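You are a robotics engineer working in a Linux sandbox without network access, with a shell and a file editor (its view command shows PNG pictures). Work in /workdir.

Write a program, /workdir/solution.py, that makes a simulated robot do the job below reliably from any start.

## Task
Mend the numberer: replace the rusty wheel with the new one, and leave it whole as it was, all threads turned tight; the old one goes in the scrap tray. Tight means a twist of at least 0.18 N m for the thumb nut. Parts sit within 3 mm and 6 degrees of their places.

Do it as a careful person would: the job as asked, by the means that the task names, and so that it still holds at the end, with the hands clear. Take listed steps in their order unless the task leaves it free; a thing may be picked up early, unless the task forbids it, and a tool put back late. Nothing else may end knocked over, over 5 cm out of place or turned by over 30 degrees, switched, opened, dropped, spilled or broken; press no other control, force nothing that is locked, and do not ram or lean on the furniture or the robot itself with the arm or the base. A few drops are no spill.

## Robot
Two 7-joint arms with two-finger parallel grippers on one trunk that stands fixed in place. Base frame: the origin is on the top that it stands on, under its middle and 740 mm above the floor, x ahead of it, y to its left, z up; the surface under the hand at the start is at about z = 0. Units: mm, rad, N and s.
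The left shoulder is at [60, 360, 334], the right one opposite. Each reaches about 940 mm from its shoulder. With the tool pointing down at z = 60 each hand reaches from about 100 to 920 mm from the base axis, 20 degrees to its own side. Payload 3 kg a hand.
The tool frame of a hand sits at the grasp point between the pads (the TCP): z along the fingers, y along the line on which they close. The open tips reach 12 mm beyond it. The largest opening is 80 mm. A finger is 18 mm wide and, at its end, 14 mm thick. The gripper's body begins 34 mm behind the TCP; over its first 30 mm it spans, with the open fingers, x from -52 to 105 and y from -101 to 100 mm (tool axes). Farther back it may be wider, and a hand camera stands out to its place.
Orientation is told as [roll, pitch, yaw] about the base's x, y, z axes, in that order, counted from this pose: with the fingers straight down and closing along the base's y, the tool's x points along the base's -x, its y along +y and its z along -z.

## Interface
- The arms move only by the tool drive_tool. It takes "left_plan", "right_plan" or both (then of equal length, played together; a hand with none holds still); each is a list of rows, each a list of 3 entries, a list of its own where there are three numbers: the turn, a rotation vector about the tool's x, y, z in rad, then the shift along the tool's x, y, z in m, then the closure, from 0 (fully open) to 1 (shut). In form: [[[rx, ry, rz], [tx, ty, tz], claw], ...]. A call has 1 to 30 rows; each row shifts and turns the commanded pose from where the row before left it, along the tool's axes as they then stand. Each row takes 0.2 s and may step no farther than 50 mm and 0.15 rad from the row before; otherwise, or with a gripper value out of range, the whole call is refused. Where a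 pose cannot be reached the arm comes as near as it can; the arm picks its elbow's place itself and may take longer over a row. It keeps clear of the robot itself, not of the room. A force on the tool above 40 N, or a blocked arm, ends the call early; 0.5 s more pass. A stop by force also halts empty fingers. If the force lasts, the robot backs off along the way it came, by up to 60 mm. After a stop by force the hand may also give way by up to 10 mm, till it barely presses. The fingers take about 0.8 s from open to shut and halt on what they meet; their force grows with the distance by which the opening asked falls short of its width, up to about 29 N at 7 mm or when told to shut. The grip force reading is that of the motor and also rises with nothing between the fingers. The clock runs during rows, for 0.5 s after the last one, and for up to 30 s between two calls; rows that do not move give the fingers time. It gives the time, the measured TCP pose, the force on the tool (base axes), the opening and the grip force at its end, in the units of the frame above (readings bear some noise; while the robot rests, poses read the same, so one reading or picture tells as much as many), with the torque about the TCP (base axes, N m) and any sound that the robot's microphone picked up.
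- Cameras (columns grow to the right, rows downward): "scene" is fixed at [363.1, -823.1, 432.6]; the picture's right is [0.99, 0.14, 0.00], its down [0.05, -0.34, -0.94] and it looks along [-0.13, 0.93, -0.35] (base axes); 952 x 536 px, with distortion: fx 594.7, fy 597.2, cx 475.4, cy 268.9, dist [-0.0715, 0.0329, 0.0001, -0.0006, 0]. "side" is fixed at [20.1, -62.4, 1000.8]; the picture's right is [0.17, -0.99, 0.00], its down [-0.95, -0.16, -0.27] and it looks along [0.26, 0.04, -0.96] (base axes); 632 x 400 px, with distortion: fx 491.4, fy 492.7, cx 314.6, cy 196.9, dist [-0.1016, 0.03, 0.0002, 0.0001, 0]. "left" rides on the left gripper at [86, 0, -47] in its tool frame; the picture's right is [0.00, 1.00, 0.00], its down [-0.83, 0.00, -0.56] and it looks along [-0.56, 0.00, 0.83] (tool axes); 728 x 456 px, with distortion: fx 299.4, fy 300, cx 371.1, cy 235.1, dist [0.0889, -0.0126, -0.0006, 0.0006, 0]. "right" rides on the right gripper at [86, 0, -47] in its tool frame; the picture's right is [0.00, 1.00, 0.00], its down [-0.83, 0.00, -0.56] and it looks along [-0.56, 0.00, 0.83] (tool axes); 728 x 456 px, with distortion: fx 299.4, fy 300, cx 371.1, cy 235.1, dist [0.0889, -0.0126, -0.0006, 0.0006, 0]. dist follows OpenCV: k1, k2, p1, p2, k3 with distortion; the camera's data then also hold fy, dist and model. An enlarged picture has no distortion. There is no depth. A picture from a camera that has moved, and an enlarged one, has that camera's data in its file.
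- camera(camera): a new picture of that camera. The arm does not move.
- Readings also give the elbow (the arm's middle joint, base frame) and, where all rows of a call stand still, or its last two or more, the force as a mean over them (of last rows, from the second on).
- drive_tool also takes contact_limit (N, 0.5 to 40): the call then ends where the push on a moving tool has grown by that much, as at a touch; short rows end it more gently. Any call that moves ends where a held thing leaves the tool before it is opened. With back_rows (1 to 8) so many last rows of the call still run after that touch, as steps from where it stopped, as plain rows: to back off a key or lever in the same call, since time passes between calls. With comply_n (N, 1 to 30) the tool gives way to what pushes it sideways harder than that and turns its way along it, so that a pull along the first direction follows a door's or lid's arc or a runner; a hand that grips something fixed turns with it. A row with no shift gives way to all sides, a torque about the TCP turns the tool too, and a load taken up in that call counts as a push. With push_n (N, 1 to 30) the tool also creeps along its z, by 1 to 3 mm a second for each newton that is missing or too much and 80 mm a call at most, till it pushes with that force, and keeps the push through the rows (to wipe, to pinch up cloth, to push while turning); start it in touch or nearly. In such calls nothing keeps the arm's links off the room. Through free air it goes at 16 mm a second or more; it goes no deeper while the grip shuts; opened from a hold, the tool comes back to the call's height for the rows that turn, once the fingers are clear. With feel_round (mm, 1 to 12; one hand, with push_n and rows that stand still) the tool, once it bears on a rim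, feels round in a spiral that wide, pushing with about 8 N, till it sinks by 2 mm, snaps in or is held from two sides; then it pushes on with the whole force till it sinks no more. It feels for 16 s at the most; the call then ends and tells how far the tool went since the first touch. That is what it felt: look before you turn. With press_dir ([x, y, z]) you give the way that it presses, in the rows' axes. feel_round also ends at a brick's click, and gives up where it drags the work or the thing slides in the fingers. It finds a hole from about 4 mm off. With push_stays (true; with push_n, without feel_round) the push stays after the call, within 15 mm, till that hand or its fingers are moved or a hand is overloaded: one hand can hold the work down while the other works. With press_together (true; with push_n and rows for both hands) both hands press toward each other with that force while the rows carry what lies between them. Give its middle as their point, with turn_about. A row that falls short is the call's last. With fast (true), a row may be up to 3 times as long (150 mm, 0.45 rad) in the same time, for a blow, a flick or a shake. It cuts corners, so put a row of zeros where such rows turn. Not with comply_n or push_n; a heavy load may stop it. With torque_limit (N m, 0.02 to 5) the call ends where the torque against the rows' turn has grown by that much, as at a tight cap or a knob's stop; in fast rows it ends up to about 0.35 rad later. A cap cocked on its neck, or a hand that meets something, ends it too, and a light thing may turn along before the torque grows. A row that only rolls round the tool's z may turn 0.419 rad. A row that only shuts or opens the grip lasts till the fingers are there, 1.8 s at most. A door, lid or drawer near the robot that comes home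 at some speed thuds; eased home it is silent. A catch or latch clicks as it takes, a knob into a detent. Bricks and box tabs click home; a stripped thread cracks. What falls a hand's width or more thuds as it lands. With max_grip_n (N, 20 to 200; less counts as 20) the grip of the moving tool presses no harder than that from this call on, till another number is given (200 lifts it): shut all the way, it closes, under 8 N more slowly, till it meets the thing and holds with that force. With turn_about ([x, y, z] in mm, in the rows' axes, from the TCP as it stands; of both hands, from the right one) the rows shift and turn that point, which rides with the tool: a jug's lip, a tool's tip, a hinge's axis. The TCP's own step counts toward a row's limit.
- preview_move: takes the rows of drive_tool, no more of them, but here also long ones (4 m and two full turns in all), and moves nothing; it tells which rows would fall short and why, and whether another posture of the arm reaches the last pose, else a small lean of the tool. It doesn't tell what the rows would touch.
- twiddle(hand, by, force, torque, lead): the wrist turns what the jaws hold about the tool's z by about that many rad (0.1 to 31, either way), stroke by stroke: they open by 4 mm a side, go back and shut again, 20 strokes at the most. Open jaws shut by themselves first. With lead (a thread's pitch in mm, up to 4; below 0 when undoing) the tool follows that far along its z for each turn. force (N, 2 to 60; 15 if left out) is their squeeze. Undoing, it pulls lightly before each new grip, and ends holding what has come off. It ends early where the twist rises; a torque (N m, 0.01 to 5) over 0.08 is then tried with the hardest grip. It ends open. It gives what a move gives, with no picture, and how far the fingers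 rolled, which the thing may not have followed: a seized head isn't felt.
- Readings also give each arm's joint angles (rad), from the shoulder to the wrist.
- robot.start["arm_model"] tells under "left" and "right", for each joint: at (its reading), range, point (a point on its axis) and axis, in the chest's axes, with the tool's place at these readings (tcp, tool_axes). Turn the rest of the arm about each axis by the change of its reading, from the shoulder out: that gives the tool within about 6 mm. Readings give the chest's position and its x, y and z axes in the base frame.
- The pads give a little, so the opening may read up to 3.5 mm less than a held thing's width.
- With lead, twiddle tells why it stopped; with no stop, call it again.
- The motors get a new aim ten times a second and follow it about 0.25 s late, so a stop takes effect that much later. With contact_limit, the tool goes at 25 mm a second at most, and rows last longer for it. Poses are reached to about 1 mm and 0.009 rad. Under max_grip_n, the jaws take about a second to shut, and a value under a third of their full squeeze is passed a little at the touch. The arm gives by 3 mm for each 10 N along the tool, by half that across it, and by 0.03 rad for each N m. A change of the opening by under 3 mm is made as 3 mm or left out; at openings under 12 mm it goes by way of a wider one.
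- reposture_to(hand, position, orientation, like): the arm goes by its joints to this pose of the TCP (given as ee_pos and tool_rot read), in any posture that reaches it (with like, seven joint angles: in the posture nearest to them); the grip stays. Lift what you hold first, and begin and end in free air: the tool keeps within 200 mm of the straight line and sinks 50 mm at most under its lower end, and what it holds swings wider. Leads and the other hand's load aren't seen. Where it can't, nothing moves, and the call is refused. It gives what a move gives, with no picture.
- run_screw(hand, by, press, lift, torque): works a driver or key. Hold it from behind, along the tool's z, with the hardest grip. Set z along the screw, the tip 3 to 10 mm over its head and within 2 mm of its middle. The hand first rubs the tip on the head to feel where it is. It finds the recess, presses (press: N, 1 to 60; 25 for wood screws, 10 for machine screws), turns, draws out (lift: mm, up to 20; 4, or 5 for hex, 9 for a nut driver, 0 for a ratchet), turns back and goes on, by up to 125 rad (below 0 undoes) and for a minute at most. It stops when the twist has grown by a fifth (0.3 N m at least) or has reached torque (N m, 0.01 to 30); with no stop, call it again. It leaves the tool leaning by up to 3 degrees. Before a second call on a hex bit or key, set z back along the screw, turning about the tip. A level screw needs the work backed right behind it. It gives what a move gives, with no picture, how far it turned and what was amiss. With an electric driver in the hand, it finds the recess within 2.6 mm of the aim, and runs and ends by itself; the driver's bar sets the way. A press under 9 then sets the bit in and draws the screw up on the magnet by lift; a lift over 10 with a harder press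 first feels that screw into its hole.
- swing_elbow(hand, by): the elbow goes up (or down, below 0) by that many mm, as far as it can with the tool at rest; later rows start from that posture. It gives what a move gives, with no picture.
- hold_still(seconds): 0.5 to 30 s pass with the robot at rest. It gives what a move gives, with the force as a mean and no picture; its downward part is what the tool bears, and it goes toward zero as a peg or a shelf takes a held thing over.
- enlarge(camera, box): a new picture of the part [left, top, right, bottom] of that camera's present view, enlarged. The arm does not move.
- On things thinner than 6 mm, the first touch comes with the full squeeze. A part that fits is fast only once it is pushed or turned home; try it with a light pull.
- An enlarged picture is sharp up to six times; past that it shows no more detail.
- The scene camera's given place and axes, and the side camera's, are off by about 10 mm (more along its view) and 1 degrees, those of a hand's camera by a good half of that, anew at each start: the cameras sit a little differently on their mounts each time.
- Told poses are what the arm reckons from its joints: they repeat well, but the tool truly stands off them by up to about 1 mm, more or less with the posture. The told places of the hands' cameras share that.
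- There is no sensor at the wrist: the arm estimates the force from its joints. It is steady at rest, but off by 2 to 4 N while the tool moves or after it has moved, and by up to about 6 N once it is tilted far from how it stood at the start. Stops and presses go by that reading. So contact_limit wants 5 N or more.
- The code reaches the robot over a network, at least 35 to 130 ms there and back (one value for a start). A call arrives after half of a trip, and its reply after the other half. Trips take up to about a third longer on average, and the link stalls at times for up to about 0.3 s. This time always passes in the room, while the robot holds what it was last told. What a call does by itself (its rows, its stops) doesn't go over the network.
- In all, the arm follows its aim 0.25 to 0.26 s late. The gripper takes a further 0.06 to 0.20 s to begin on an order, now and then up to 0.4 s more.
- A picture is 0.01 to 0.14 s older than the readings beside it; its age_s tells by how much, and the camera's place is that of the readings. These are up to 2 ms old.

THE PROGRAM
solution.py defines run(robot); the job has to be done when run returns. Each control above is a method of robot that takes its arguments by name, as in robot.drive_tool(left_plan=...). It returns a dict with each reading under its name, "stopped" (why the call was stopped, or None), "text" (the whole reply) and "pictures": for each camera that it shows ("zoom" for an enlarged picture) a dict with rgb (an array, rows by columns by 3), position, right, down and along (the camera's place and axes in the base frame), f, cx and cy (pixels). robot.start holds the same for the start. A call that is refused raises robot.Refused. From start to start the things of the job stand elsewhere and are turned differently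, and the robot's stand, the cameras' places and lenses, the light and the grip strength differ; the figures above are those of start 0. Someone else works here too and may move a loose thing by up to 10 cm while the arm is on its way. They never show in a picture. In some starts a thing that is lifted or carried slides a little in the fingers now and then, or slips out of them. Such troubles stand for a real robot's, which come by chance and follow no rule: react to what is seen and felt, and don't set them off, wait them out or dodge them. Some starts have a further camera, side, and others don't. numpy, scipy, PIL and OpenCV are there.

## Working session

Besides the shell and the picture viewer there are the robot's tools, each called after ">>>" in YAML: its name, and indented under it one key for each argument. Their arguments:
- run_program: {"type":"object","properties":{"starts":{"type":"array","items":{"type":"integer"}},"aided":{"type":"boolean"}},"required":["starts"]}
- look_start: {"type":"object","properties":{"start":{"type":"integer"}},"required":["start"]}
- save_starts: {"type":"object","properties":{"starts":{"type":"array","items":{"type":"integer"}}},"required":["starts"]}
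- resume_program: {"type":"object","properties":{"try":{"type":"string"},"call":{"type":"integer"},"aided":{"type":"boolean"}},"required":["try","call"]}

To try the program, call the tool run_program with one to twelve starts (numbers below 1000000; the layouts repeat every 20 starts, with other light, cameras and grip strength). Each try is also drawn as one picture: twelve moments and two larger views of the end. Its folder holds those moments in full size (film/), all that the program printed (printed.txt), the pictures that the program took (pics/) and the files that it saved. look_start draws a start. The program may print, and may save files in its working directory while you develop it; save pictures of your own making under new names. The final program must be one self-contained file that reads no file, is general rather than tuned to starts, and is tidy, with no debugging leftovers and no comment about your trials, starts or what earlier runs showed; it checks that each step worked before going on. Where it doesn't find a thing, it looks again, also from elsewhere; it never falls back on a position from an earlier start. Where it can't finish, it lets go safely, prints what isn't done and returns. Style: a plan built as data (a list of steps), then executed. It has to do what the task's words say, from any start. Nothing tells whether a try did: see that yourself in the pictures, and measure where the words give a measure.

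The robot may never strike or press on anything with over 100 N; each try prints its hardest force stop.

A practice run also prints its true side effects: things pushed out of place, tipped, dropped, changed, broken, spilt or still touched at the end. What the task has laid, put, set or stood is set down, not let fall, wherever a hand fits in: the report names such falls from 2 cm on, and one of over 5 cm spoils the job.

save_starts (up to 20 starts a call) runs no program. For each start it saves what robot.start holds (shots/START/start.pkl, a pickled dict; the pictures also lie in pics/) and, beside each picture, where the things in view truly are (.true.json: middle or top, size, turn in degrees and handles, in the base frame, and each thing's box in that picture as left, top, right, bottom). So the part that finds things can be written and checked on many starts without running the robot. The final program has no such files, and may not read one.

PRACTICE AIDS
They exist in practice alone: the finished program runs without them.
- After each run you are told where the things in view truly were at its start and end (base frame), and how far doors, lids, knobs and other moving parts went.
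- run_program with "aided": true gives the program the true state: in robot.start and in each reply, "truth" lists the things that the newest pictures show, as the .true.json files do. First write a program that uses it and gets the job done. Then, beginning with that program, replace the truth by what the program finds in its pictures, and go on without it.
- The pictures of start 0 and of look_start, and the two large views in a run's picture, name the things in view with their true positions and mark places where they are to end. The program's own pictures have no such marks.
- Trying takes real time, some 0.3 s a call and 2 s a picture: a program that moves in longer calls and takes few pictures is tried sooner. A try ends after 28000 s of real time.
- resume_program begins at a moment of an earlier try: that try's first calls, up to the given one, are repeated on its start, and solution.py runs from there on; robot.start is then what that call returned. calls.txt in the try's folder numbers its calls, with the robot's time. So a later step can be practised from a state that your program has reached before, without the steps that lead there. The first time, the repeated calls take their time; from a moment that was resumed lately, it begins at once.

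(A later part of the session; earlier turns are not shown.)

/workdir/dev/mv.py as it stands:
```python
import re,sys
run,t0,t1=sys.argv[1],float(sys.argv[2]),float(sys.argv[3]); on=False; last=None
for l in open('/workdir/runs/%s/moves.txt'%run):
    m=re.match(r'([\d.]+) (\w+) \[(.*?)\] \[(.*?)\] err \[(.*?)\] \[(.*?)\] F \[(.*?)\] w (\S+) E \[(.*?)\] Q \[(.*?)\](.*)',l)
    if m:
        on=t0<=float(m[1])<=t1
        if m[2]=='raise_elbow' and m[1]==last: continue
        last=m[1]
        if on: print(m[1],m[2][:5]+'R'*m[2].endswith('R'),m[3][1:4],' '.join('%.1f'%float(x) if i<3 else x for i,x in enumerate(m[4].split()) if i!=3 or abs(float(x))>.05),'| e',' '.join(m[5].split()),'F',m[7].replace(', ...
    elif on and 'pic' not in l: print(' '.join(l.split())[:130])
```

```bash
cd /workdir/dev; python mv.py 031_start19 335 420 200 | cut -c1-240 | head -70; grep -A12 "STEP scrap" ../runs/031_start12/out.txt | cut -c1-150
```

```text
335.5 drive  209.5 221.8 150.0 0.65 -1.57 | e -0.57 0.95 -0.3 F 1.6 -1.4 2.9 w 44.5 E 43 384 659 Q 0.99 -0.35 0.02 2.97 -0.36 1.11 -0.3 
336.6 repos  224.8 147.5 150.0 0.52 -1.34 | e 0.55 0.23 -0.5 F 0.2 -0.6 2.8 w 44.5 E 72 340 660 Q 0.99 -0.18 0.01 2.79 -0.19 1.05 -0.2 
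337.6 repos  240.0 73.1 150.0 0.39 -1.12 | e 0.07 0.3 -0.4 F 0.4 -1.1 5.2 w 44.5 E 91 307 655 Q 0.99 -0.07 0.03 2.64 -0.04 0.96 -0.06 
338.6 repos  255.3 -1.3 150.0 0.26 -0.89 | e -0.1 -0.12 -0.3 F -0.4 -0.9 1.5 w 44.5 E 109 275 646 Q 1. 0.05 0.06 2.5 0.06 0.85 0.13 
339.7 repos  270.6 -75.7 150.0 0.13 -0.67 | e -0.18 -0.54 -0.2 F 0.5 -0.2 2.7 w 44.5 E 123 243 632 Q 1.03 0.17 0.08 2.36 0.06 0.73 0.39 
340.9 repos  285.9 -150.0 150.0 -0. -0.44 | e -0.06 0.04 -0.1 F -0.6 -0.1 3.7 w 44.5 E 129 204 612 Q 1.15 0.3 0. 2.19 -0. 0.65 0.71 
342.3 drive  285.9 -150.0 52.1 -0. -0.44 | e -0.46 -0.16 0.2 F 0.7 -1.3 1.3 w 44.5 E 153 153 569 Q 1.15 0.52 0.01 2.17 -0.01 0.45 0.72 
# fit [ 286.03 -150.35 0.15 0. -0. 0.03] 0.65 from [ 285.87 -150.04 0. 0.08]
343.3 drive  286.0 -150.3 37.1 -0. -0.49 | e 0.09 -0.25 -0.3 F 0.2 0.2 5.3 w 44.5 E 158 145 559 Q 1.13 0.55 0.02 2.16 -0.02 0.43 0.68 
346.1 drive con 286.0 -150.3 17.1 -0. -0.49 | e -0.12 -0.25 -0.1 F 1.0 -0.5 1.7 w 44.5 E 163 135 547 Q 1.14 0.6 0.02 2.15 -0.03 0.39 0.68 
347.4 drive  286.0 -150.3 17.1 -0. -0.49 | e -0.02 -0.25 -0.1 F 0.9 -0.4 1.7 w 28.8 E 163 135 547 Q 1.14 0.6 0.02 2.15 -0.03 0.39 0.68 
348.8 drive  286.0 -150.3 57.1 -0. -0.49 | e -0.12 0.15 0. F 1.6 0.2 1.8 w 28.8 E 154 156 571 Q 1.13 0.5 0.02 2.18 -0.02 0.46 0.68 [([285.0, -150.0, 48.0], -92.0, 0)]
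# STEP turn_over ('thumb nut', 'held', '') 348.8
350.8 drive  286.0 -150.3 260.0 -0. -0.49 | e -0.22 0.55 -0.1 F 1.5 -0.3 1.4 w 28.8 E 109 254 639 Q 1.1 0.11 0.05 2.13 -0.01 0.91 0.67 [([285.0, -150.0, 251.0], -92.0, 0)]
352.1 repos  298.8 -124.3 260.0 -0.31 -0.12 -0.39 | e 1.08 0.18 0.1 F 0.7 -0.3 2.5 w 28.8 E 92 296 653 Q 1.05 -0.03 0.05 2.4 0.35 0.5 0.4 [([299.0, -127.0, 252.0], -87.0, 19)]
354.1 repos  311.6 -98.2 260.0 -0.63 -0.24 -0.29 | e -0.01 0.01 -0.5 F -1.4 -2.5 2.6 w 28.8 E 83 312 656 Q 1.12 -0.09 -0. 2.52 1.21 0.28 -0.36 [([311.0, -103.0, 253.0], -84.0, 38)]
355.9 repos  324.4 -72.1 260.0 -0.94 -0.36 -0.2 | e 0.39 0.04 0.4 F -0.1 0.1 -1.9 w 28.8 E 80 328 658 Q 0.98 -0.14 0.02 2.56 1.97 0.47 -1.18 [([324.0, -79.0, 255.0], -84.0, 56)]
357.3 repos  337.2 -46.1 260.0 -1.26 -0.48 -0.1 | e -0. 0.07 0.2 F -0.1 -4.6 -0.3 w 28.8 E 84 335 659 Q 0.8 -0.15 -0. 2.68 2.17 0.88 -1.55 [([337.0, -54.0, 257.0], -95.0, 74)]
358.6 repos  350.0 -20.0 260.0 -1.57 -0.6 0. | e -0.1 0.4 -0.3 F 0.0 -2.9 -2.2 w 28.8 E 120 322 653 Q 0.7 -0.04 -0.11 2.73 2.11 1.32 -1.8 [([349.0, -28.0, 259.0], -179.0, 90)]
# in_hand True [0.09 0.22 0.18 0.04 0.08 0. ]
360.1 driveR  360.0 -450.0 550.0 0. 0. | e -0.1 0. 0. F 0.1 0.2 0.1 w 44.0 E -92 -450 609 Q 0.36 -0.8 -0.37 2.15 -0.27 1.75 0.05 
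361.4 reposR  357.9 -381.3 550.0 0.31 0.19 -0. | e -0.43 -0.3 0.2 F 1.1 0.1 0.4 w 44.0 E -60 -435 628 Q 0.34 -0.68 -0.38 2.08 0.09 1.88 0.11 
362.7 reposR  355.9 -312.6 550.0 0.63 0.39 -0. | e -0.06 -0.39 -0.3 F 0.6 -0.3 0.8 w 44.0 E -46 -424 636 Q 0.29 -0.62 -0.38 2.13 0.45 1.92 0.23 
363.9 reposR  353.8 -243.9 550.0 0.94 0.58 -0. | e 0.01 0.31 0. F 1.3 0.5 0.9 w 44.0 E -54 -432 631 Q 0.33 -0.65 -0.38 2.3 0.78 1.8 0.42 
365.2 reposR  351.7 -175.2 550.0 1.26 0.78 -0. | e -0.12 0.32 -0.1 F 1.6 0.1 1.3 w 44.0 E -76 -459 614 Q 0.45 -0.77 -0.37 2.52 1.1 1.5 0.6 
366.7 reposR  349.6 -106.5 550.0 1.57 0.97 -0. | e -0.35 -0.38 -0.2 F 3.4 -0.5 1.9 w 44.0 E -64 -529 584 Q 0.8 -0.93 -0.36 2.71 1.45 0.95 0.68 
369.3 driveR  349.6 -106.5 259.3 1.57 0.97 -0. | e 0.45 -0.68 -0.81 F 2.0 0.9 1.9 w 44.0 E 101 -408 654 Q 1. -0.23 -0.83 2.89 1.68 1.35 -0.23 
370.4 driveR  349.9 -56.5 259.4 1.57 0.97 -0. | e -0.36 0.02 -0.93 F 2.8 0.2 0.9 w 44.0 E 113 -378 656 Q 1.09 -0.17 -0.74 2.85 1.87 1.33 -0.24 
373.2 driveR con 349.9 -36.5 259.5 1.57 0.97 -0. | e -0.44 -0.48 -0.97 F 2.4 0.2 0.3 w 44.0 E 117 -365 656 Q 1.12 -0.13 -0.7 2.82 1.94 1.33 -0.24 
374.4 driveR  349.9 -36.5 259.5 1.57 0.97 -0. | e -0.34 -0.58 -0.87 F 2.6 0.4 0.5 w 28.6 E 117 -365 656 Q 1.12 -0.13 -0.7 2.82 1.94 1.33 -0.24 
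375.6 drive  350.0 -20.0 260.0 -1.57 -0.6 0. | e -0.2 0. -0.4 F 0.8 -2.5 -0.6 w 57.7 E 119 322 653 Q 0.7 -0.04 -0.11 2.73 2.11 1.32 -1.8 
377.1 drive  350.0 30.0 260.0 -1.57 -0.6 0. | e 0.1 0.3 -0.1 F 0.7 -2.9 -1.1 w 57.7 E 108 344 657 Q 0.62 -0.1 -0.18 2.81 1.97 1.37 -1.78 
378.6 repos  376.0 80.0 316.0 -1.26 -0.48 0. | e -0.1 0. 0.1 F -0.6 -2.7 -0.6 w 57.7 E -5 394 652 Q 0.46 -0.48 -0.02 2.85 1.81 0.95 -1.3 
380.2 repos  402.0 130.0 372.0 -0.94 -0.36 0. | e 0.3 0.5 -0.3 F -0.7 -2.2 -0.1 w 57.7 E -61 413 633 Q 0.41 -0.67 -0. 2.79 1.28 0.76 -0.66 
381.8 repos  428.0 180.0 428.0 -0.63 -0.24 0. | e 0.6 0.1 -0.2 F 0.2 -1.9 1.5 w 57.7 E -72 397 631 Q 0.28 -0.69 -0. 2.61 0.69 0.94 -0.14 
383.1 repos  454.0 230.0 484.0 -0.31 -0.12 0. | e 0. -0.4 0. F -0.3 -1.4 0.3 w 57.7 E -41 380 644 Q 0.2 -0.58 0. 2.3 0.3 1.24 0.1 
384.4 repos  480.0 280.0 540.0 0. 0. | e 0.3 0.5 0. F -1.9 -3.1 0.9 w 57.7 E 18 367 658 Q 0.18 -0.39 0. 1.94 0.01 1.59 0.18 
415.8 reposR  332.0 0.8 259.5 1.26 0.78 0.13 | e -0.24 0.26 -0.17 F 2.7 0.2 1.7 w 28.6 E 116 -338 655 Q 0.9 -0.08 -0.37 2.65 1.59 1.26 -0.19 [([328.0, 9.0, 257.0], 165.0, 102)]
417.0 reposR  314.1 38.2 259.5 0.94 0.58 0.25 | e -0.53 0.09 0.13 F 2.4 -0.1 0.5 w 28.6 E 114 -321 654 Q 0.96 -0.05 -0.27 2.49 1.25 1.14 -0.1 [([309.0, 44.0, 255.0], 169.0, 119)]
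418.3 reposR  296.2 75.6 259.5 0.63 0.39 0.38 | e -0.43 0.63 -0.07 F 1.9 -0.9 0.5 w 28.6 E 109 -303 652 Q 1.04 -0.02 -0.17 2.36 0.89 1.01 0.05 [([291.0, 80.0, 252.0], 175.0, 138)]
419.7 reposR  278.3 112.9 259.5 0.31 0.19 0.5 | e -0.12 -0.14 0.23 F 0.3 0.1 0.1 w 28.6 E 104 -284 649 Q 1.11 0.02 -0.07 2.26 0.47 0.92 0.27 [([275.0, 114.0, 252.0], -177.0, 159)]
STEP scrap ('wheel 3', 'seated', '') 596.3
STEP locate ('wheel 3', 'seated', '') 596.3
STEP lift_off ('wheel 3', 'seated', '') 596.3
   pic 30 sight_tray
    find_tray [412.69 300.14   0.     0.    -0.     1.36]
   pic 31 in_hand
   in_hand True [-0.58  0.08 -0.31  0.55 -0.29 -0.2 ] 
   pic 32 sight
   fit [411.65 301.04   4.11   0.    -0.    -1.69] 0.79  from [411.77 300.58   4.    -1.71]
   pic 33 sight_tray
    find_tray [413.24 299.51   0.     0.    -0.     1.37]
STEP fit ('new wheel', 'loose', 'unread') 636.5
STEP locate ('new wheel', 'loose', 'unread') 636.5
```

View /workdir/runs/031_start19/film.png

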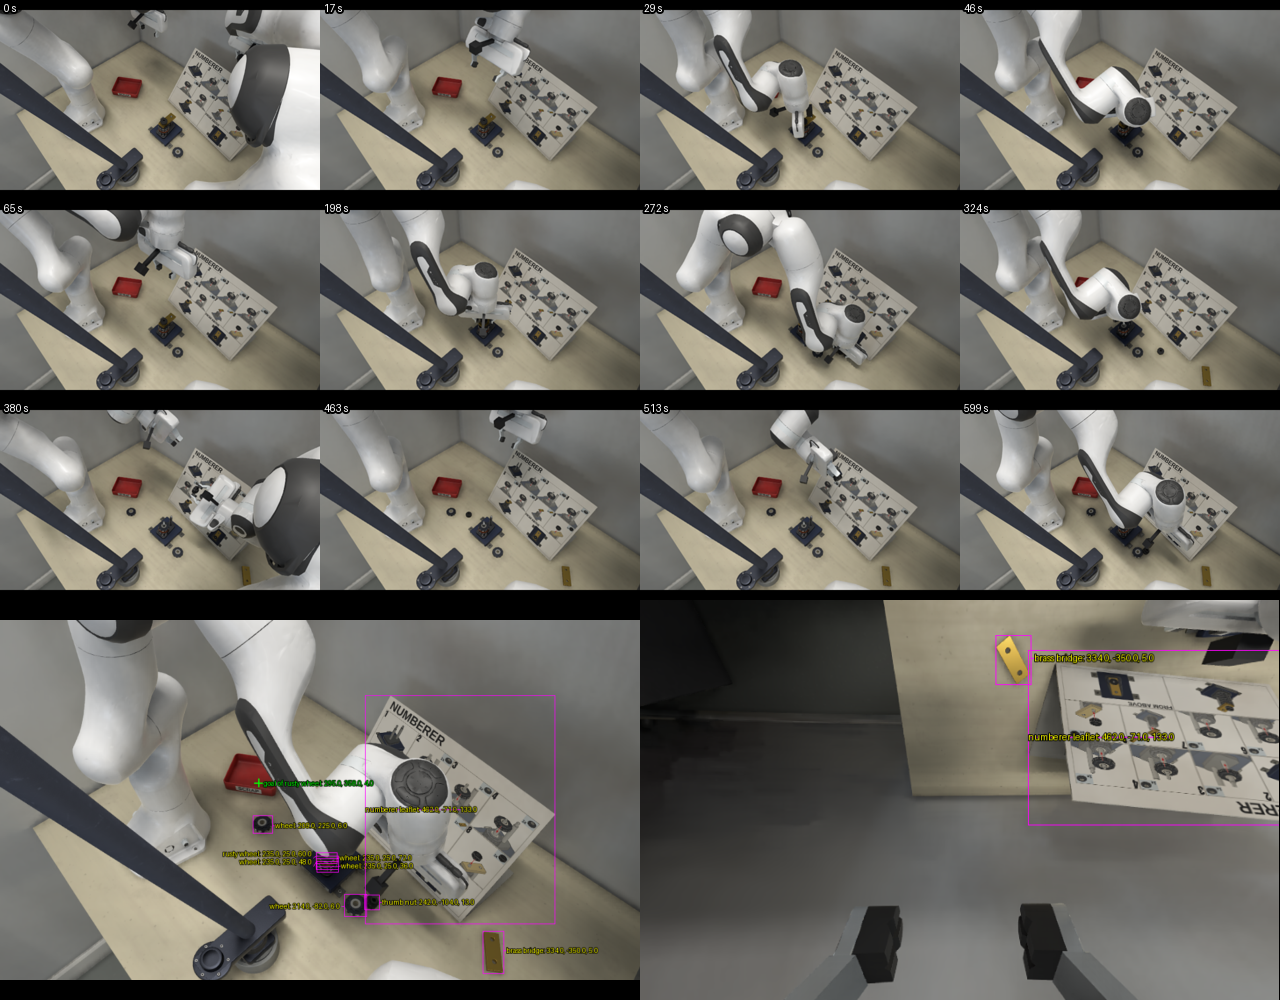

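```bash
cd /workdir/dev; python mv.py 031_start19 500 600 200 | cut -c1-270 | grep -v "^# STEP\|^# fit" | tail -52
```

```text
537.4 repos  350.0 -4.0 330.0 -0.31 0.12 -0.64 | e -0.2 0.4 0.1 F 1.3 -0.9 1.3 w 27.7 E 71 346 660 Q 0.74 -0.2 0.04 2.3 0.38 1.14 -0.02 [('hardest press of base, trunk or arm so far', '86 N')] [([345.0, -5.0, 318.0], -57.0, 153)]
538.7 repos  350.0 -8.0 330.0 -0.63 -0.06 -0.48 | e 0. 0. -0.1 F -1.3 -1.0 0.6 w 27.7 E 48 374 660 Q 0.77 -0.31 -0.02 2.5 0.78 0.89 -0.24 [('hardest press of base, trunk or arm so far', '86 N')] [([346.0, -14.0, 320.0], -49.0, 143)]
540.3 repos  350.0 -12.0 330.0 -0.94 -0.24 -0.32 | e -0.1 0.2 -0.2 F 0.4 1.2 2.7 w 27.7 E 34 382 659 Q 0.73 -0.36 0.01 2.62 1.35 0.77 -0.7 [('hardest press of base, trunk or arm so far', '86 N')] [([347.0, -21.0, 322.0], -40.0, 128)]
541.7 repos  350.0 -16.0 330.0 -1.26 -0.42 -0.16 | e 0.2 0. -0.3 F -0.7 -1.5 -0.8 w 27.7 E 37 377 659 Q 0.68 -0.34 0.01 2.69 1.85 0.91 -1.22 [('hardest press of base, trunk or arm so far', '86 N')] [([348.0, -28.0, 325.0], -31.0, 112)]
543.0 repos  350.0 -20.0 330.0 -1.57 -0.6 0. | e 0. -0.2 -0.5 F 1.5 0.7 -1.9 w 27.7 E 61 359 661 Q 0.61 -0.25 0. 2.75 2.09 1.22 -1.62 [('hardest press of base, trunk or arm so far', '86 N')] [([348.0, -33.0, 328.0], -20.0, 97)]
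544.2 drive  350.0 -20.0 260.0 -1.57 -0.6 0. | e -0.2 0.2 -0.2 F 0.2 -1.0 -1.2 w 27.7 E 119 321 653 Q 0.6 -0.04 -0.01 2.73 2.12 1.33 -1.8 [('hardest press of base, trunk or arm so far', '86 N')] [([348.0, -32.0, 258.0], -20.0, 97)]
# in_hand True [-0.34 0.01 -0.54 -0.02 0.03 0. ]
545.4 driveR  360.0 -450.0 550.0 -0. 0. | e 0.3 -0.1 0. F 0.4 0.4 1.1 w 43.7 E -91 -452 609 Q 0.38 -0.8 -0.38 2.15 -0.27 1.76 0.05 [('hardest press of base, trunk or arm so far', '86 N')]
# Again, as there is no clear way for the hand.
546.6 drive  350.0 -20.0 330.0 -1.57 -0.6 0. | e -0.2 0.8 0.2 F 1.3 -2.4 -1.3 w 27.7 E 59 359 661 Q 0.6 -0.26 0.01 2.75 2.09 1.22 -1.61 [('hardest press of base, trunk or arm so far', '86 N')] [([348.0, -32.0, 329.0], -20.0, 98)]
547.9 repos  350.0 -16.0 330.0 -1.26 -0.42 -0.16 | e -0.1 -0.1 -0.1 F 0.4 -1.3 -0.3 w 27.7 E 36 377 659 Q 0.67 -0.34 0.02 2.69 1.85 0.9 -1.21 [('hardest press of base, trunk or arm so far', '86 N')] [([348.0, -28.0, 325.0], -31.0, 112)]
549.4 repos  350.0 -12.0 330.0 -0.94 -0.24 -0.32 | e 0.4 0.4 -0.3 F -0.8 -1.3 0.5 w 27.7 E 34 380 659 Q 0.71 -0.36 0.02 2.62 1.36 0.78 -0.71 [('hardest press of base, trunk or arm so far', '86 N')] [([347.0, -21.0, 322.0], -40.0, 128)]
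550.9 repos  350.0 -8.0 330.0 -0.63 -0.06 -0.48 | e 0.2 0.1 -0.3 F -3.3 -0.9 1.0 w 27.7 E 45 371 660 Q 0.72 -0.31 0.02 2.5 0.81 0.89 -0.27 [('hardest press of base, trunk or arm so far', '86 N')] [([346.0, -14.0, 319.0], -49.0, 143)]
552.2 repos  350.0 -4.0 330.0 -0.31 0.12 -0.64 | e 0.3 -0.1 -0.2 F 1.6 -1.0 3.0 w 27.7 E 72 346 660 Q 0.75 -0.2 0.03 2.3 0.37 1.14 -0.01 [('hardest press of base, trunk or arm so far', '86 N')] [([345.0, -5.0, 318.0], -57.0, 153)]
553.5 repos  350.0 0.0 330.0 0.3 -0.8 | e 0.3 0.3 0.4 F -0.7 -0.7 3.1 w 27.7 E 96 313 655 Q 0.77 -0.07 0.11 2.12 0.03 1.4 0.07 [('hardest press of base, trunk or arm so far', '86 N')] [([346.0, 4.0, 319.0], -65.0, 149)]
554.7 repos  350.0 -4.0 330.0 -0.31 0.12 -0.64 | e -0.2 0.4 0.5 F -0.9 -1.7 1.2 w 27.7 E 70 346 660 Q 0.74 -0.2 0.04 2.31 0.37 1.14 -0.02 [('hardest press of base, trunk or arm so far', '86 N')] [([345.0, -5.0, 319.0], -57.0, 153)]
556.1 repos  350.0 -8.0 330.0 -0.63 -0.06 -0.48 | e 0.1 0.4 -0.4 F 1.1 -1.4 -0.4 w 27.7 E 49 374 660 Q 0.77 -0.31 -0.03 2.5 0.79 0.88 -0.26 [('hardest press of base, trunk or arm so far', '86 N')] [([345.0, -14.0, 319.0], -49.0, 143)]
557.6 repos  350.0 -12.0 330.0 -0.94 -0.24 -0.32 | e 0.3 0.2 0. F -1.2 -0.3 0.2 w 27.7 E 35 382 659 Q 0.74 -0.36 0. 2.62 1.35 0.77 -0.7 [('hardest press of base, trunk or arm so far', '86 N')] [([347.0, -22.0, 322.0], -40.0, 128)]
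559.1 repos  350.0 -16.0 330.0 -1.26 -0.42 -0.16 | e -0.4 0.3 -0.1 F -0.1 -2.3 0.6 w 27.7 E 37 377 659 Q 0.68 -0.35 0.01 2.7 1.85 0.91 -1.21 [('hardest press of base, trunk or arm so far', '86 N')] [([347.0, -27.0, 325.0], -31.0, 112)]
560.5 repos  350.0 -20.0 330.0 -1.57 -0.6 0. | e 0. 0.6 0.1 F 1.0 -3.5 -0.8 w 27.7 E 60 358 661 Q 0.6 -0.25 0.02 2.75 2.08 1.22 -1.61 [('hardest press of base, trunk or arm so far', '86 N')] [([348.0, -32.0, 329.0], -20.0, 97)]
561.7 drive  350.0 -20.0 260.0 -1.57 -0.6 0. | e 0. 0.1 -0.3 F 1.5 0.0 -2.0 w 27.7 E 119 320 653 Q 0.58 -0.04 0.01 2.73 2.11 1.33 -1.79 [('hardest press of base, trunk or arm so far', '86 N')] [([348.0, -32.0, 258.0], -20.0, 97)]
# in_hand True [ 0.2 -0.11 0.27 -0.02 0.03 0. ]
562.8 driveR  360.0 -450.0 550.0 -0. 0. | e 0.3 -0.1 0. F 0.4 0.6 0.9 w 43.7 E -91 -452 609 Q 0.38 -0.8 -0.38 2.15 -0.27 1.76 0.05 [('hardest press of base, trunk or arm so far', '86 N')]
# Again, as there is no clear way for the hand.
564.0 drive  350.0 -20.0 330.0 -1.57 -0.6 0. | e -0.4 0.3 -0.1 F -0.1 -2.1 -2.2 w 27.7 E 59 358 661 Q 0.59 -0.25 0.03 2.75 2.08 1.22 -1.61 [('hardest press of base, trunk or arm so far', '86 N')] [([348.0, -32.0, 329.0], -20.0, 97)]
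565.3 repos  350.0 -16.0 330.0 -1.26 -0.42 -0.16 | e -0.5 0.3 -0.5 F 1.1 0.2 -0.1 w 27.7 E 36 376 659 Q 0.67 -0.34 0.02 2.7 1.85 0.91 -1.22 [('hardest press of base, trunk or arm so far', '86 N')] [([347.0, -27.0, 325.0], -31.0, 112)]
566.8 repos  350.0 -12.0 330.0 -0.94 -0.24 -0.32 | e 0.4 0. 0.4 F -0.1 -1.1 1.1 w 27.7 E 34 381 659 Q 0.72 -0.36 0.01 2.62 1.36 0.78 -0.71 [('hardest press of base, trunk or arm so far', '86 N')] [([347.0, -22.0, 323.0], -40.0, 127)]
568.3 repos  350.0 -8.0 330.0 -0.63 -0.06 -0.48 | e 0.6 -0.3 -0.4 F 1.0 -3.3 3.0 w 27.7 E 46 371 660 Q 0.73 -0.31 0.01 2.5 0.8 0.89 -0.26 [('hardest press of base, trunk or arm so far', '86 N')] [([346.0, -14.0, 319.0], -49.0, 143)]
569.7 repos  350.0 -4.0 330.0 -0.31 0.12 -0.64 | e 0.4 -0.1 0.2 F -0.2 -1.9 1.8 w 27.7 E 71 346 660 Q 0.75 -0.2 0.03 2.3 0.37 1.14 -0.01 [('hardest press of base, trunk or arm so far', '86 N')] [([345.0, -5.0, 318.0], -57.0, 153)]
570.9 repos  350.0 0.0 330.0 0.3 -0.8 | e 0. 0.2 -0.5 F -0.7 -1.4 3.8 w 27.7 E 96 312 655 Q 0.77 -0.07 0.11 2.12 0.03 1.4 0.07 [('hardest press of base, trunk or arm so far', '86 N')] [([346.0, 4.0, 318.0], -65.0, 149)]
572.2 repos  350.0 -4.0 330.0 -0.31 0.12 -0.64 | e -0.1 0. -0.1 F -0.1 0.8 1.8 w 27.7 E 71 345 660 Q 0.73 -0.2 0.04 2.3 0.37 1.14 -0.01 [('hardest press of base, trunk or arm so far', '86 N')] [([345.0, -5.0, 318.0], -57.0, 153)]
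573.5 repos  350.0 -8.0 330.0 -0.63 -0.06 -0.48 | e 0.2 -0.2 -0.1 F -0.7 0.2 -0.2 w 27.7 E 48 374 660 Q 0.77 -0.31 -0.02 2.5 0.79 0.88 -0.26 [('hardest press of base, trunk or arm so far', '86 N')] [([346.0, -14.0, 319.0], -49.0, 143)]
575.0 repos  350.0 -12.0 330.0 -0.94 -0.24 -0.32 | e 0.1 -0.1 0.1 F 0.4 -1.4 1.1 w 27.7 E 34 382 659 Q 0.72 -0.36 0.02 2.62 1.36 0.77 -0.71 [('hardest press of base, trunk or arm so far', '86 N')] [([347.0, -22.0, 322.0], -40.0, 128)]
576.5 repos  350.0 -16.0 330.0 -1.26 -0.42 -0.16 | e -0.1 -0.2 -0.1 F 0.5 -1.0 -0.8 w 27.7 E 36 376 659 Q 0.67 -0.34 0.02 2.69 1.85 0.91 -1.21 [('hardest press of base, trunk or arm so far', '86 N')] [([347.0, -28.0, 325.0], -31.0, 112)]
577.8 repos  350.0 -20.0 330.0 -1.57 -0.6 0. | e 0.1 -0.1 0.7 F 0.1 -2.5 -1.7 w 27.7 E 60 359 661 Q 0.61 -0.26 0.01 2.75 2.09 1.22 -1.62 [('hardest press of base, trunk or arm so far', '86 N')] [([348.0, -33.0, 329.0], -20.0, 97)]
579.0 drive  350.0 -20.0 260.0 -1.57 -0.6 0. | e -0.3 0.6 0.3 F 0.4 -0.1 0.4 w 27.7 E 118 321 653 Q 0.59 -0.04 0. 2.74 2.12 1.33 -1.8 [('hardest press of base, trunk or arm so far', '86 N')] [([348.0, -32.0, 259.0], -20.0, 97)]
# in_hand True [-0.2 0.16 -0.31 -0.02 0.03 0. ]
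580.1 driveR  360.0 -450.0 550.0 -0. 0. | e 0.3 -0.1 0. F 0.5 0.8 0.8 w 43.7 E -91 -452 609 Q 0.37 -0.8 -0.38 2.15 -0.27 1.76 0.05 [('hardest press of base, trunk or arm so far', '86 N')]
# Again, as there is no clear way for the hand.
# Not done, as there is no clear way for the hand: flip; flip; take off the wheel 4; scrap the rusty wheel; put on the new wheel; 
# in_hand True [-0. 0.01 -0.03 -0.01 0.02 0. ]
583.2 repos  350.0 -16.0 260.0 -1.26 -0.42 -0.01 | e -0.1 -0.2 0.2 F 0.9 0.2 -0.3 w 27.7 E 73 347 660 Q 0.73 -0.2 0.01 2.73 2.18 0.87 -1.5 [('hardest press of base, trunk or arm so far', '86 N')] [([346.0, -29.0, 254.0], -24.0, 113)]
584.7 repos  350.0 -12.0 260.0 -0.94 -0.24 -0.02 | e 0.1 0. -0.4 F -1.9 -0.1 1.6 w 27.7 E 61 354 661 Q 0.84 -0.24 0.04 2.66 1.93 0.47 -1.01 [('hardest press of base, trunk or arm so far', '86 N')] [([346.0, -23.0, 251.0], -24.0, 128)]
586.8 repos  350.0 -8.0 260.0 -0.63 -0.06 -0.03 | e 0.3 0. -0.1 F 1.6 -0.9 1.1 w 27.7 E 60 357 661 Q 0.89 -0.25 0.02 2.67 1.11 0.39 -0.12 [('hardest press of base, trunk or arm so far', '86 N')] [([345.0, -16.0, 249.0], -24.0, 142)]
588.5 repos  350.0 -4.0 260.0 -0.31 0.12 -0.04 | e 0.4 -0.3 0. F -0.5 -3.5 1.6 w 27.7 E 73 346 660 Q 0.83 -0.2 -0. 2.53 0.48 0.71 0.46 [('hardest press of base, trunk or arm so far', '86 N')] [([343.0, -8.0, 248.0], -23.0, 151)]
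589.8 repos  350.0 0.0 260.0 0.3 -0.05 | e -0.2 0.3 -0.1 F 0.7 -0.5 2.6 w 27.7 E 106 310 653 Q 0.8 -0.04 0.02 2.29 0.23 1.13 0.65 [('hardest press of base, trunk or arm so far', '86 N')] [([341.0, 1.0, 248.0], -21.0, 146)]
590.8 repos  328.3 -50.1 260.0 0.12 -0.07 | e -0.04 0.38 0.1 F 1.0 -0.1 1.2 w 27.7 E 98 303 653 Q 0.86 -0.04 0.1 2.3 0.12 0.96 0.83 [('hardest press of base, trunk or arm so far', '86 N')] [([321.0, -49.0, 247.0], -20.0, 157)]
591.9 repos  306.7 -100.2 260.0 -0.06 -0.09 | e -0.18 0.46 -0.3 F -0.6 -1.2 2.1 w 27.7 E 97 288 650 Q 0.91 -0.01 0.18 2.29 -0.07 0.83 1.05 [('hardest press of base, trunk or arm so far', '86 N')] [([302.0, -99.0, 246.0], -21.0, 167)]
593.1 repos  285.0 -150.2 260.0 -0.25 -0.1 | e -0.31 0.04 -0.3 F 0.2 0.3 2.5 w 27.7 E 99 263 644 Q 1.15 0.07 0.05 2.21 -0.32 0.77 1.32 [('hardest press of base, trunk or arm so far', '86 N')] [([283.0, -150.0, 245.0], -21.0, 178)]
595.0 drive  285.1 -150.3 75.5 -0.24 -0.11 | e 0. 0. 0. F 1.1 -0.1 3.9 w 0.0 E 142 165 583 Q 1.18 0.45 -0.02 2.23 -0.55 0.39 1.56 stopped in row 7 (left hand): the held thing left the tool; the commanded pose is now the measured one [('heard', 'thud'), ('hardest press o
596.4 drive  285.1 -150.3 75.5 -0.24 -0.11 | e -0.1 0.1 -0.1 F 1.4 -0.3 3.5 w 43.4 E 142 165 583 Q 1.18 0.45 -0.02 2.23 -0.55 0.39 1.56 [('hardest press of base, trunk or arm so far', '86 N')]
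599.1 drive  285.1 -150.3 180.0 -0.24 -0.11 | e -0.7 0.1 -0.6 F -0.4 -3.7 1.2 w 43.4 E 118 225 626 Q 1.13 0.21 0.05 2.26 -0.41 0.59 1.41 [('hardest press of base, trunk or arm so far', '86 N')]
```

```bash
cd /workdir/dev; python mv.py 031_start19 480 530 200 | cut -c1-250 | grep -v "^# STEP" | sed 's/\[(.hardest.*N.)\]/H/' | head -42
```

```text
480.9 drive  261.7 151.3 58.9 -0.25 -2.62 | e -0.91 -0.4 0.16 F -0.3 0.4 1.2 w 28.0 E 125 283 645 Q 0.94 0.06 -0.08 2.92 0.89 0.33 -2.64 H [([260.0, 150.0, 49.0], -170.0, 180)]
482.9 drive  261.7 151.3 260.0 -0.25 -2.62 | e -1.11 0.1 0.7 F -1.7 -1.5 1.2 w 28.0 E -44 456 628 Q 0.72 -0.7 -0.04 2.9 0.24 1.05 -2.06 H [([260.0, 151.0, 250.0], -170.0, 180)]
484.0 repos  272.8 129.9 260.0 -0.2 -0.29 -2.29 | e 0.05 0.11 0.4 F 1.8 -2.1 2.3 w 28.0 E -5 414 650 Q 0.69 -0.52 -0.01 2.76 0.3 1.14 -1.81 H [([270.0, 130.0, 250.0], -154.0, 169)]
485.0 repos  283.8 108.5 260.0 -0.39 -0.34 -1.97 | e 0.12 -0.37 0.5 F 0.1 0.5 2.4 w 28.0 E 33 384 659 Q 0.67 -0.36 -0.03 2.64 0.42 1.23 -1.61 H [([279.0, 108.0, 251.0], -137.0, 158)]
486.0 repos  294.8 87.1 260.0 -0.59 -0.38 -1.64 | e 0.28 -0.46 -0.1 F 0.3 0.5 0.1 w 28.0 E 60 360 661 Q 0.58 -0.26 0.01 2.57 0.6 1.29 -1.48 H [([289.0, 86.0, 251.0], -120.0, 147)]
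487.1 repos  305.9 65.7 260.0 -0.79 -0.43 -1.31 | e -0.56 -0.15 -0.2 F -0.9 -1.9 -1.4 w 28.0 E 81 350 660 Q 0.56 -0.18 -0.04 2.55 0.81 1.31 -1.4 H [([298.0, 62.0, 252.0], -102.0, 137)]
488.3 repos  316.9 44.2 260.0 -0.98 -0.47 -0.98 | e -0.19 -0.24 0.3 F -1.4 -0.1 0.1 w 28.0 E 93 346 659 Q 0.56 -0.15 -0.06 2.58 1.08 1.29 -1.39 H [([310.0, 38.0, 254.0], -84.0, 126)]
489.5 repos  327.9 22.8 260.0 -1.18 -0.51 -0.66 | e 0.47 0.38 -0.1 F -0.5 -0.2 1.3 w 28.0 E 100 342 658 Q 0.57 -0.12 -0.07 2.64 1.4 1.26 -1.46 H [([323.0, 15.0, 255.0], -64.0, 116)]
490.9 repos  339.0 1.4 260.0 -1.37 -0.56 -0.33 | e 0.14 -0.41 -0.1 F -0.9 -1.6 -0.9 w 28.0 E 107 335 656 Q 0.59 -0.09 -0.06 2.69 1.75 1.26 -1.6 H [([335.0, -9.0, 257.0], -45.0, 107)]
492.1 repos  350.0 -20.0 260.0 -1.57 -0.6 0. | e -0.1 -0.1 0.2 F -0.5 -2.4 -2.4 w 28.0 E 118 321 653 Q 0.62 -0.04 -0.03 2.73 2.12 1.32 -1.79 H [([348.0, -31.0, 259.0], -23.0, 98)]
# in_hand True [ 0.31 0.01 0.48 -0.01 0.02 0. ]
493.3 driveR  360.0 -450.0 550.0 -0. 0. | e 0.3 -0.1 0. F 0.5 0.5 1.2 w 43.7 E -91 -453 608 Q 0.38 -0.81 -0.38 2.15 -0.27 1.76 0.06 H
# Again, as there is no clear way for the hand.
494.5 drive  350.0 -20.0 330.0 -1.57 -0.6 0. | e -0.7 -0.1 -0.1 F 0.5 -1.4 -3.1 w 28.0 E 61 360 661 Q 0.63 -0.25 -0.01 2.75 2.09 1.21 -1.62 H [([348.0, -31.0, 328.0], -23.0, 98)]
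495.8 repos  350.0 -16.0 330.0 -1.26 -0.42 -0.16 | e -0.5 0. -0.2 F -1.3 -2.5 0.1 w 28.0 E 36 377 659 Q 0.67 -0.34 0.02 2.69 1.85 0.91 -1.21 H [([347.0, -26.0, 326.0], -34.0, 112)]
497.2 repos  350.0 -12.0 330.0 -0.94 -0.24 -0.32 | e 0.3 0. 0.2 F 0.7 -0.8 -1.8 w 28.0 E 34 381 659 Q 0.72 -0.36 0.01 2.62 1.36 0.78 -0.71 H [([347.0, -20.0, 323.0], -43.0, 128)]
498.8 repos  350.0 -8.0 330.0 -0.63 -0.06 -0.48 | e -0.3 0.1 0.2 F 0.0 0.1 0.7 w 28.0 E 46 371 660 Q 0.73 -0.31 0.01 2.5 0.8 0.9 -0.26 H [([345.0, -13.0, 321.0], -52.0, 143)]
500.1 repos  350.0 -4.0 330.0 -0.31 0.12 -0.64 | e 0.3 0. 0. F -2.1 -0.6 3.9 w 28.0 E 71 346 660 Q 0.75 -0.2 0.03 2.3 0.37 1.14 -0.02 H [([346.0, -5.0, 320.0], -61.0, 152)]
501.4 repos  350.0 0.0 330.0 0.3 -0.8 | e 0.1 -0.1 -0.1 F 0.4 -2.4 2.7 w 28.0 E 97 312 655 Q 0.77 -0.07 0.11 2.11 0.03 1.4 0.07 H [([347.0, 3.0, 320.0], -69.0, 148)]
502.6 repos  350.0 -4.0 330.0 -0.31 0.12 -0.64 | e 0. 0.2 0.3 F -0.8 -1.9 0.9 w 28.0 E 71 345 660 Q 0.74 -0.2 0.04 2.3 0.37 1.15 -0.02 H [([346.0, -5.0, 320.0], -61.0, 152)]
503.9 repos  350.0 -8.0 330.0 -0.63 -0.06 -0.48 | e 0. -0.4 0.3 F 0.2 -0.5 -1.2 w 28.0 E 48 374 660 Q 0.77 -0.31 -0.02 2.5 0.79 0.88 -0.25 H [([346.0, -13.0, 321.0], -52.0, 143)]
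505.5 repos  350.0 -12.0 330.0 -0.94 -0.24 -0.32 | e 0.1 -0.2 0.4 F 0.3 -2.1 0.7 w 28.0 E 35 383 659 Q 0.74 -0.36 -0. 2.62 1.36 0.78 -0.71 H [([347.0, -20.0, 324.0], -43.0, 128)]
506.9 repos  350.0 -16.0 330.0 -1.26 -0.42 -0.16 | e 0.1 0.4 0.1 F -1.1 -2.0 -1.0 w 28.0 E 37 377 659 Q 0.68 -0.34 0.01 2.69 1.85 0.91 -1.21 H [([348.0, -25.0, 326.0], -33.0, 112)]
508.2 repos  350.0 -20.0 330.0 -1.57 -0.6 0. | e -0.2 0.3 0.1 F 0.6 -1.4 -0.4 w 28.0 E 60 359 661 Q 0.61 -0.25 0.01 2.75 2.09 1.22 -1.62 H [([348.0, -30.0, 329.0], -23.0, 98)]
509.4 drive  350.0 -20.0 260.0 -1.57 -0.6 0. | e 0.2 0.2 0. F 2.9 -1.7 -1.3 w 28.0 E 119 320 653 Q 0.59 -0.04 0. 2.73 2.11 1.33 -1.8 H [([348.0, -30.0, 259.0], -23.0, 98)]
# in_hand True [ 0. 0.28 0.01 -0.01 0.02 0. ]
510.6 driveR  360.0 -450.0 550.0 -0. 0. | e 0.3 0. 0. F 0.5 0.5 1.3 w 43.7 E -91 -453 608 Q 0.38 -0.81 -0.38 2.15 -0.27 1.76 0.05 H
# Again, as there is no clear way for the hand.
511.8 drive  350.0 -20.0 330.0 -1.57 -0.6 0. | e -0.3 -0.3 0.3 F 1.6 -3.7 -1.6 w 28.0 E 60 358 661 Q 0.6 -0.25 0.02 2.74 2.08 1.22 -1.61 H [([348.0, -31.0, 329.0], -23.0, 98)]
513.1 repos  350.0 -16.0 330.0 -1.26 -0.42 -0.16 | e -0.8 0. -0.2 F -0.9 -2.1 -0.3 w 28.0 E 36 377 659 Q 0.67 -0.34 0.02 2.7 1.85 0.91 -1.21 H [([347.0, -26.0, 326.0], -33.0, 112)]
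514.5 repos  350.0 -12.0 330.0 -0.94 -0.24 -0.32 | e 0.5 0. 0.4 F -1.7 -1.3 -1.8 w 28.0 E 34 381 659 Q 0.72 -0.36 0.01 2.62 1.36 0.78 -0.7 H [([347.0, -20.0, 323.0], -43.0, 128)]
516.0 repos  350.0 -8.0 330.0 -0.63 -0.06 -0.48 | e 0.3 0.3 -0.2 F -0.5 -0.4 1.4 w 28.0 E 46 371 660 Q 0.72 -0.31 0.02 2.5 0.8 0.89 -0.26 H [([346.0, -13.0, 321.0], -52.0, 143)]
517.4 repos  350.0 -4.0 330.0 -0.31 0.12 -0.64 | e 0.6 0.1 0.5 F 0.6 -0.9 2.8 w 28.0 E 71 346 660 Q 0.74 -0.2 0.04 2.3 0.37 1.14 -0.01 H [([346.0, -5.0, 320.0], -61.0, 152)]
518.6 repos  350.0 0.0 330.0 0.3 -0.8 | e 0. -0. 0.3 F 0.6 -3.5 1.4 w 27.7 E 96 313 655 Q 0.76 -0.07 0.12 2.12 0.03 1.4 0.07 H [([346.0, 3.0, 319.0], -65.0, 150)]
519.9 repos  350.0 -4.0 330.0 -0.31 0.12 -0.64 | e 0. 0.2 0.7 F -0.6 -1.3 1.9 w 27.7 E 70 345 660 Q 0.73 -0.2 0.05 2.3 0.37 1.15 -0.02 H [([345.0, -5.0, 319.0], -57.0, 153)]
521.3 repos  350.0 -8.0 330.0 -0.63 -0.06 -0.48 | e 0.4 -0.1 -0.3 F 1.4 -1.7 -0.5 w 27.7 E 49 373 660 Q 0.76 -0.31 -0.02 2.5 0.79 0.89 -0.25 H [([346.0, -14.0, 319.0], -49.0, 143)]
522.8 repos  350.0 -12.0 330.0 -0.94 -0.24 -0.32 | e 0.2 0.4 0.2 F 2.0 -3.4 0.0 w 27.7 E 34 382 659 Q 0.73 -0.36 0.01 2.62 1.36 0.78 -0.71 H [([347.0, -21.0, 322.0], -40.0, 128)]
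524.3 repos  350.0 -16.0 330.0 -1.26 -0.42 -0.16 | e 0.2 0.2 -0.5 F -0.7 -1.9 0.9 w 27.7 E 37 377 659 Q 0.68 -0.34 0.01 2.69 1.85 0.9 -1.21 H [([348.0, -27.0, 325.0], -31.0, 112)]
525.6 repos  350.0 -20.0 330.0 -1.57 -0.6 0. | e 0.2 0. 0.2 F -0.6 -1.4 0.0 w 27.7 E 60 359 661 Q 0.6 -0.26 0.01 2.75 2.09 1.21 -1.61 H [([348.0, -32.0, 329.0], -20.0, 98)]
526.7 drive  350.0 -20.0 260.0 -1.57 -0.6 0. | e -0.4 0.2 -0.2 F 1.6 -5.2 -1.2 w 27.7 E 118 321 653 Q 0.59 -0.04 0.01 2.74 2.12 1.33 -1.79 H [([348.0, -32.0, 259.0], -20.0, 98)]
# in_hand True [-0.79 -0.11 -1.25 -0.03 0.05 0.01]
528.0 driveR  360.0 -450.0 550.0 -0. 0. | e 0.3 -0.1 0. F 0.2 0.6 1.2 w 43.7 E -91 -452 608 Q 0.38 -0.81 -0.38 2.15 -0.27 1.76 0.05 H
```

```bash
cd /workdir/dev; python mv.py 031_start19 419 481 200 | cut -c1-290 | sed 's/\[(.hardest.* N.)\]/H/' | head -36; grep -n "hardest" ../runs/031_start19/moves.txt | head -2 | cut -c1-500; tail -3 ../runs/031_start19/printed.txt | cut -c1-200; ls ../runs/031_start19 | grep -v "^p0"
```

```text
419.7 reposR  278.3 112.9 259.5 0.31 0.19 0.5 | e -0.12 -0.14 0.23 F 0.3 0.1 0.1 w 28.6 E 104 -284 649 Q 1.11 0.02 -0.07 2.26 0.47 0.92 0.27 [([275.0, 114.0, 252.0], -177.0, 159)]
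421.1 reposR  260.4 150.3 259.5 0. 0.63 | e -0.12 0.1 0.23 F 0.3 -0.6 0.9 w 28.6 E 93 -255 642 Q 1.49 0.09 -0.29 2.16 0.03 0.9 0.55 [([260.0, 150.0, 251.0], -170.0, 180)]
423.2 driveR  260.4 150.3 57.7 0. 0.63 | e -0.42 0.3 -0.18 F 1.0 0.8 0.3 w 28.6 E 109 -143 573 Q 1.43 0.5 -0.21 2.2 0.22 0.46 0.42 [([260.0, 150.0, 48.0], -170.0, 180)]
424.2 driveR  260.4 150.3 37.7 0. 0.63 | e -0.32 0.2 0.52 F -0.2 1.9 0.2 w 28.6 E 112 -132 562 Q 1.41 0.55 -0.19 2.19 0.24 0.43 0.41 [([260.0, 150.0, 29.0], -170.0, 180)]
427.3 driveR con 260.4 150.3 17.4 0. 0.63 | e -0.12 0.5 0.02 F -0.1 1.5 1.0 w 28.6 E 114 -120 549 Q 1.41 0.6 -0.19 2.17 0.27 0.39 0.38 stopped in row 12 (right hand): the force on the tool changed by as much as was asked; the commanded pose now lies on the row's line, as far along as [([26
428.7 driveR  260.4 150.3 17.4 0. 0.63 | e -0.02 0.5 0.02 F 0.1 1.5 0.7 w 43.7 E 114 -120 549 Q 1.41 0.6 -0.18 2.17 0.27 0.39 0.38 
429.9 driveR  260.4 150.3 52.4 0. 0.63 | e -0.02 -0.1 0.22 F 0.8 0.7 1.2 w 43.7 E 108 -140 570 Q 1.43 0.51 -0.21 2.2 0.24 0.45 0.41 
433.9 driveR  260.4 150.3 550.0 0. 0.63 | e -0.12 0.3 0.5 F -0.4 0.6 0.2 w 43.7 E 90 -283 650 Q 1.4 0. -0.2 1.5 -0. 1.64 0.57 
435.0 reposR  272.9 75.3 550.0 0. 0.55 | e -0.16 -0.37 -0.3 F -0.3 0.1 0.4 w 43.7 E 87 -355 659 Q 1.5 -0.22 -0.33 1.74 -0.07 1.61 0.62 
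436.3 reposR  285.3 0.2 550.0 0. 0.47 | e 0.39 -0.33 -0.4 F 0.4 0.9 0.8 w 43.7 E 78 -419 655 Q 1.43 -0.41 -0.32 1.92 -0.13 1.62 0.66 
437.3 reposR  297.8 -74.8 550.0 0. 0.39 | e -0.06 -0.49 -0.2 F 0.6 0.1 0.9 w 43.7 E 63 -475 640 Q 1.37 -0.59 -0.33 2.04 -0.18 1.66 0.68 
438.4 reposR  310.2 -149.8 550.0 0. 0.31 | e -0.01 -0.35 -0.7 F 0.5 1.0 0.9 w 43.7 E 61 -529 613 Q 1.38 -0.77 -0.4 2.13 -0.28 1.74 0.72 
440.8 reposR  322.8 -217.1 548.2 0. 0.25 | e 0. 0. 0. F 0.2 1.1 0.4 w 43.7 E 14 -542 601 Q 1.16 -0.84 -0.36 2.17 -0.28 1.77 0.61 stopped (right hand): the arm was blocked (forearm on something outside); the commanded pose is now the measured one [('the right forearm leant on something, up 
# Again, as a move was stopped (stopped (right hand): the arm was blocked (forearm on something outside); the commanded pose is no
# STEP back_off 384.4
441.6 driveR  322.8 -217.1 550.0 0. 0.25 | e -0.2 0. -0.3 F 0.3 1.1 0.2 w 43.7 E 14 -541 602 Q 1.16 -0.84 -0.36 2.17 -0.28 1.78 0.61 H
443.4 reposR  331.7 -253.4 548.8 0. 0.21 | e 0. 0. 0. F -0.6 0.3 0.7 w 43.7 E -17 -534 600 Q 1.01 -0.86 -0.34 2.19 -0.26 1.78 0.51 stopped (right hand): the arm was blocked; the commanded pose is now the measured one [('the right forearm leant on something, up to 54 N', ''), ('hardest pres
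# Again, as a move was stopped (stopped (right hand): the arm was blocked; the commanded pose is now the measured one).
# STEP back_off 384.4
444.2 driveR  331.7 -253.4 550.0 0. 0.21 | e 0.1 0. 0. F -0.5 0.3 0.4 w 43.7 E -17 -534 600 Q 1.01 -0.85 -0.34 2.18 -0.26 1.78 0.51 H
445.2 reposR  341.1 -318.9 550.0 0. 0.14 | e -0.23 -0.27 -0.7 F 0.8 0.8 0.8 w 43.7 E -44 -536 589 Q 0.89 -0.91 -0.38 2.19 -0.31 1.82 0.43 H
446.4 reposR  350.6 -384.5 550.0 0. 0.07 | e 0.03 0.17 0.3 F 1.0 0.7 0.5 w 43.7 E -76 -504 593 Q 0.66 -0.89 -0.39 2.18 -0.3 1.81 0.26 H
447.6 reposR  360.0 -450.0 550.0 -0. 0. | e 0.4 -0.3 0.2 F 0.2 0.8 1.0 w 43.7 E -91 -454 608 Q 0.38 -0.81 -0.38 2.15 -0.27 1.76 0.05 H
448.8 repos  447.5 210.0 540.0 0.07 -0.2 | e -0.3 0.1 -0.4 F 1.8 0.1 0.4 w 57.7 E 23 373 658 Q 0.35 -0.38 0.01 1.92 0.01 1.67 0.16 H
450.0 repos  415.0 140.0 540.0 0.15 -0.4 | e -0.4 -0.3 0.3 F 1.2 -2.0 3.5 w 57.7 E 44 370 660 Q 0.55 -0.31 0. 1.84 0.02 1.76 0.15 H
451.1 repos  382.5 70.0 540.0 0.22 -0.6 | e -0.2 0. 0.3 F 1.7 -0.6 2.5 w 57.7 E 69 350 660 Q 0.69 -0.21 0.03 1.74 0.03 1.84 0.12 H
452.2 repos  350.0 0.0 540.0 0.3 -0.8 | e -0.2 -0.5 -0.8 F 0.0 0.5 5.3 w 57.7 E 98 311 655 Q 0.76 -0.06 0.12 1.57 0.03 1.94 0.08 H
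454.1 drive  350.0 0.0 330.0 0.3 -0.8 | e 0.5 0.2 -0.7 F 1.4 0.5 3.9 w 57.7 E 97 311 655 Q 0.74 -0.07 0.14 2.11 0.04 1.4 0.07 H
# STEP locate ('thumb nut', 'lost', '') 454.1
455.3 drive  350.0 0.0 330.0 0.3 -0.8 | e 0.5 0.2 -0.6 F 1.8 0.1 3.9 w 79.8 E 96 311 655 Q 0.74 -0.07 0.14 2.11 0.04 1.4 0.07 H
456.5 drive  350.0 0.0 400.0 0.3 -0.8 | e 0. 0.4 0.2 F 0.0 -1.8 0.6 w 79.8 E 87 320 657 Q 0.73 -0.11 0.14 1.98 0.04 1.57 0.07 H
457.5 repos  366.7 23.3 400.0 0.33 -0.53 | e -0.07 -0.03 0.4 F 0.2 -2.2 3.6 w 79.8 E 89 325 657 Q 0.68 -0.12 0.11 1.98 0.09 1.6 0.24 H
458.5 repos  383.3 46.7 400.0 0.37 -0.27 | e 0.07 0.33 -0.4 F 0.2 -2.5 2.4 w 79.8 E 91 331 658 Q 0.63 -0.12 0.07 2. 0.16 1.61 0.41 H
459.5 repos  400.0 70.0 400.0 0.4 0. | e 0.2 -0.1 -0.2 F -0.7 -1.1 2.5 w 79.8 E 90 338 658 Q 0.58 -0.14 0.03 2.02 0.23 1.59 0.57 H
# find_tray [295.85 357.89 0. -0. 0. 2.16]
# fit [261.04 149.99 -0.01 -0. 0. 0.01] 0.68 from [258. 153. 0. 0.]
211:440.8 repostureR [] [ 322.8  -217.1   548.2    -0.01    0.      0.25] err [0. 0. 0.] [0. 0. 0.] F [0.2, 1.1, 0.4] w 43.7 E [  14. -542.  601.] Q [ 1.16 -0.84 -0.36  2.17 -0.28  1.77  0.61] stopped (right hand): the arm was blocked (forearm on something outside); the commanded pose is now the measured one [('the right forearm leant on something, up to 91 N', ''), ('hardest press of base, trunk or arm so far', '86 N')] 
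214:441.6 driveR [] [ 322.8  -217.1   550.     -0.01    0.      0.25] err [-0.2  0.  -0.3] [0. 0. 0.] F [0.3, 1.1, 0.2] w 43.7 E [  14. -541.  602.] Q [ 1.16 -0.84 -0.36  2.17 -0.28  1.78  0.61]  [('hardest press of base, trunk or arm so far', '86 N')] 
Again, as there is no clear way for the hand.
Again, as there is no clear way for the hand.
Not done, as there is no clear way for the hand: flip; flip; take off the wheel 4; scrap the rusty wheel; put on the new wheel; put on the wheel 4; put on the wheel 5; put on the bridge; put on the th
calls.txt
film
film.png
moves.txt
out.txt
pics
printed.txt
solution.py
```

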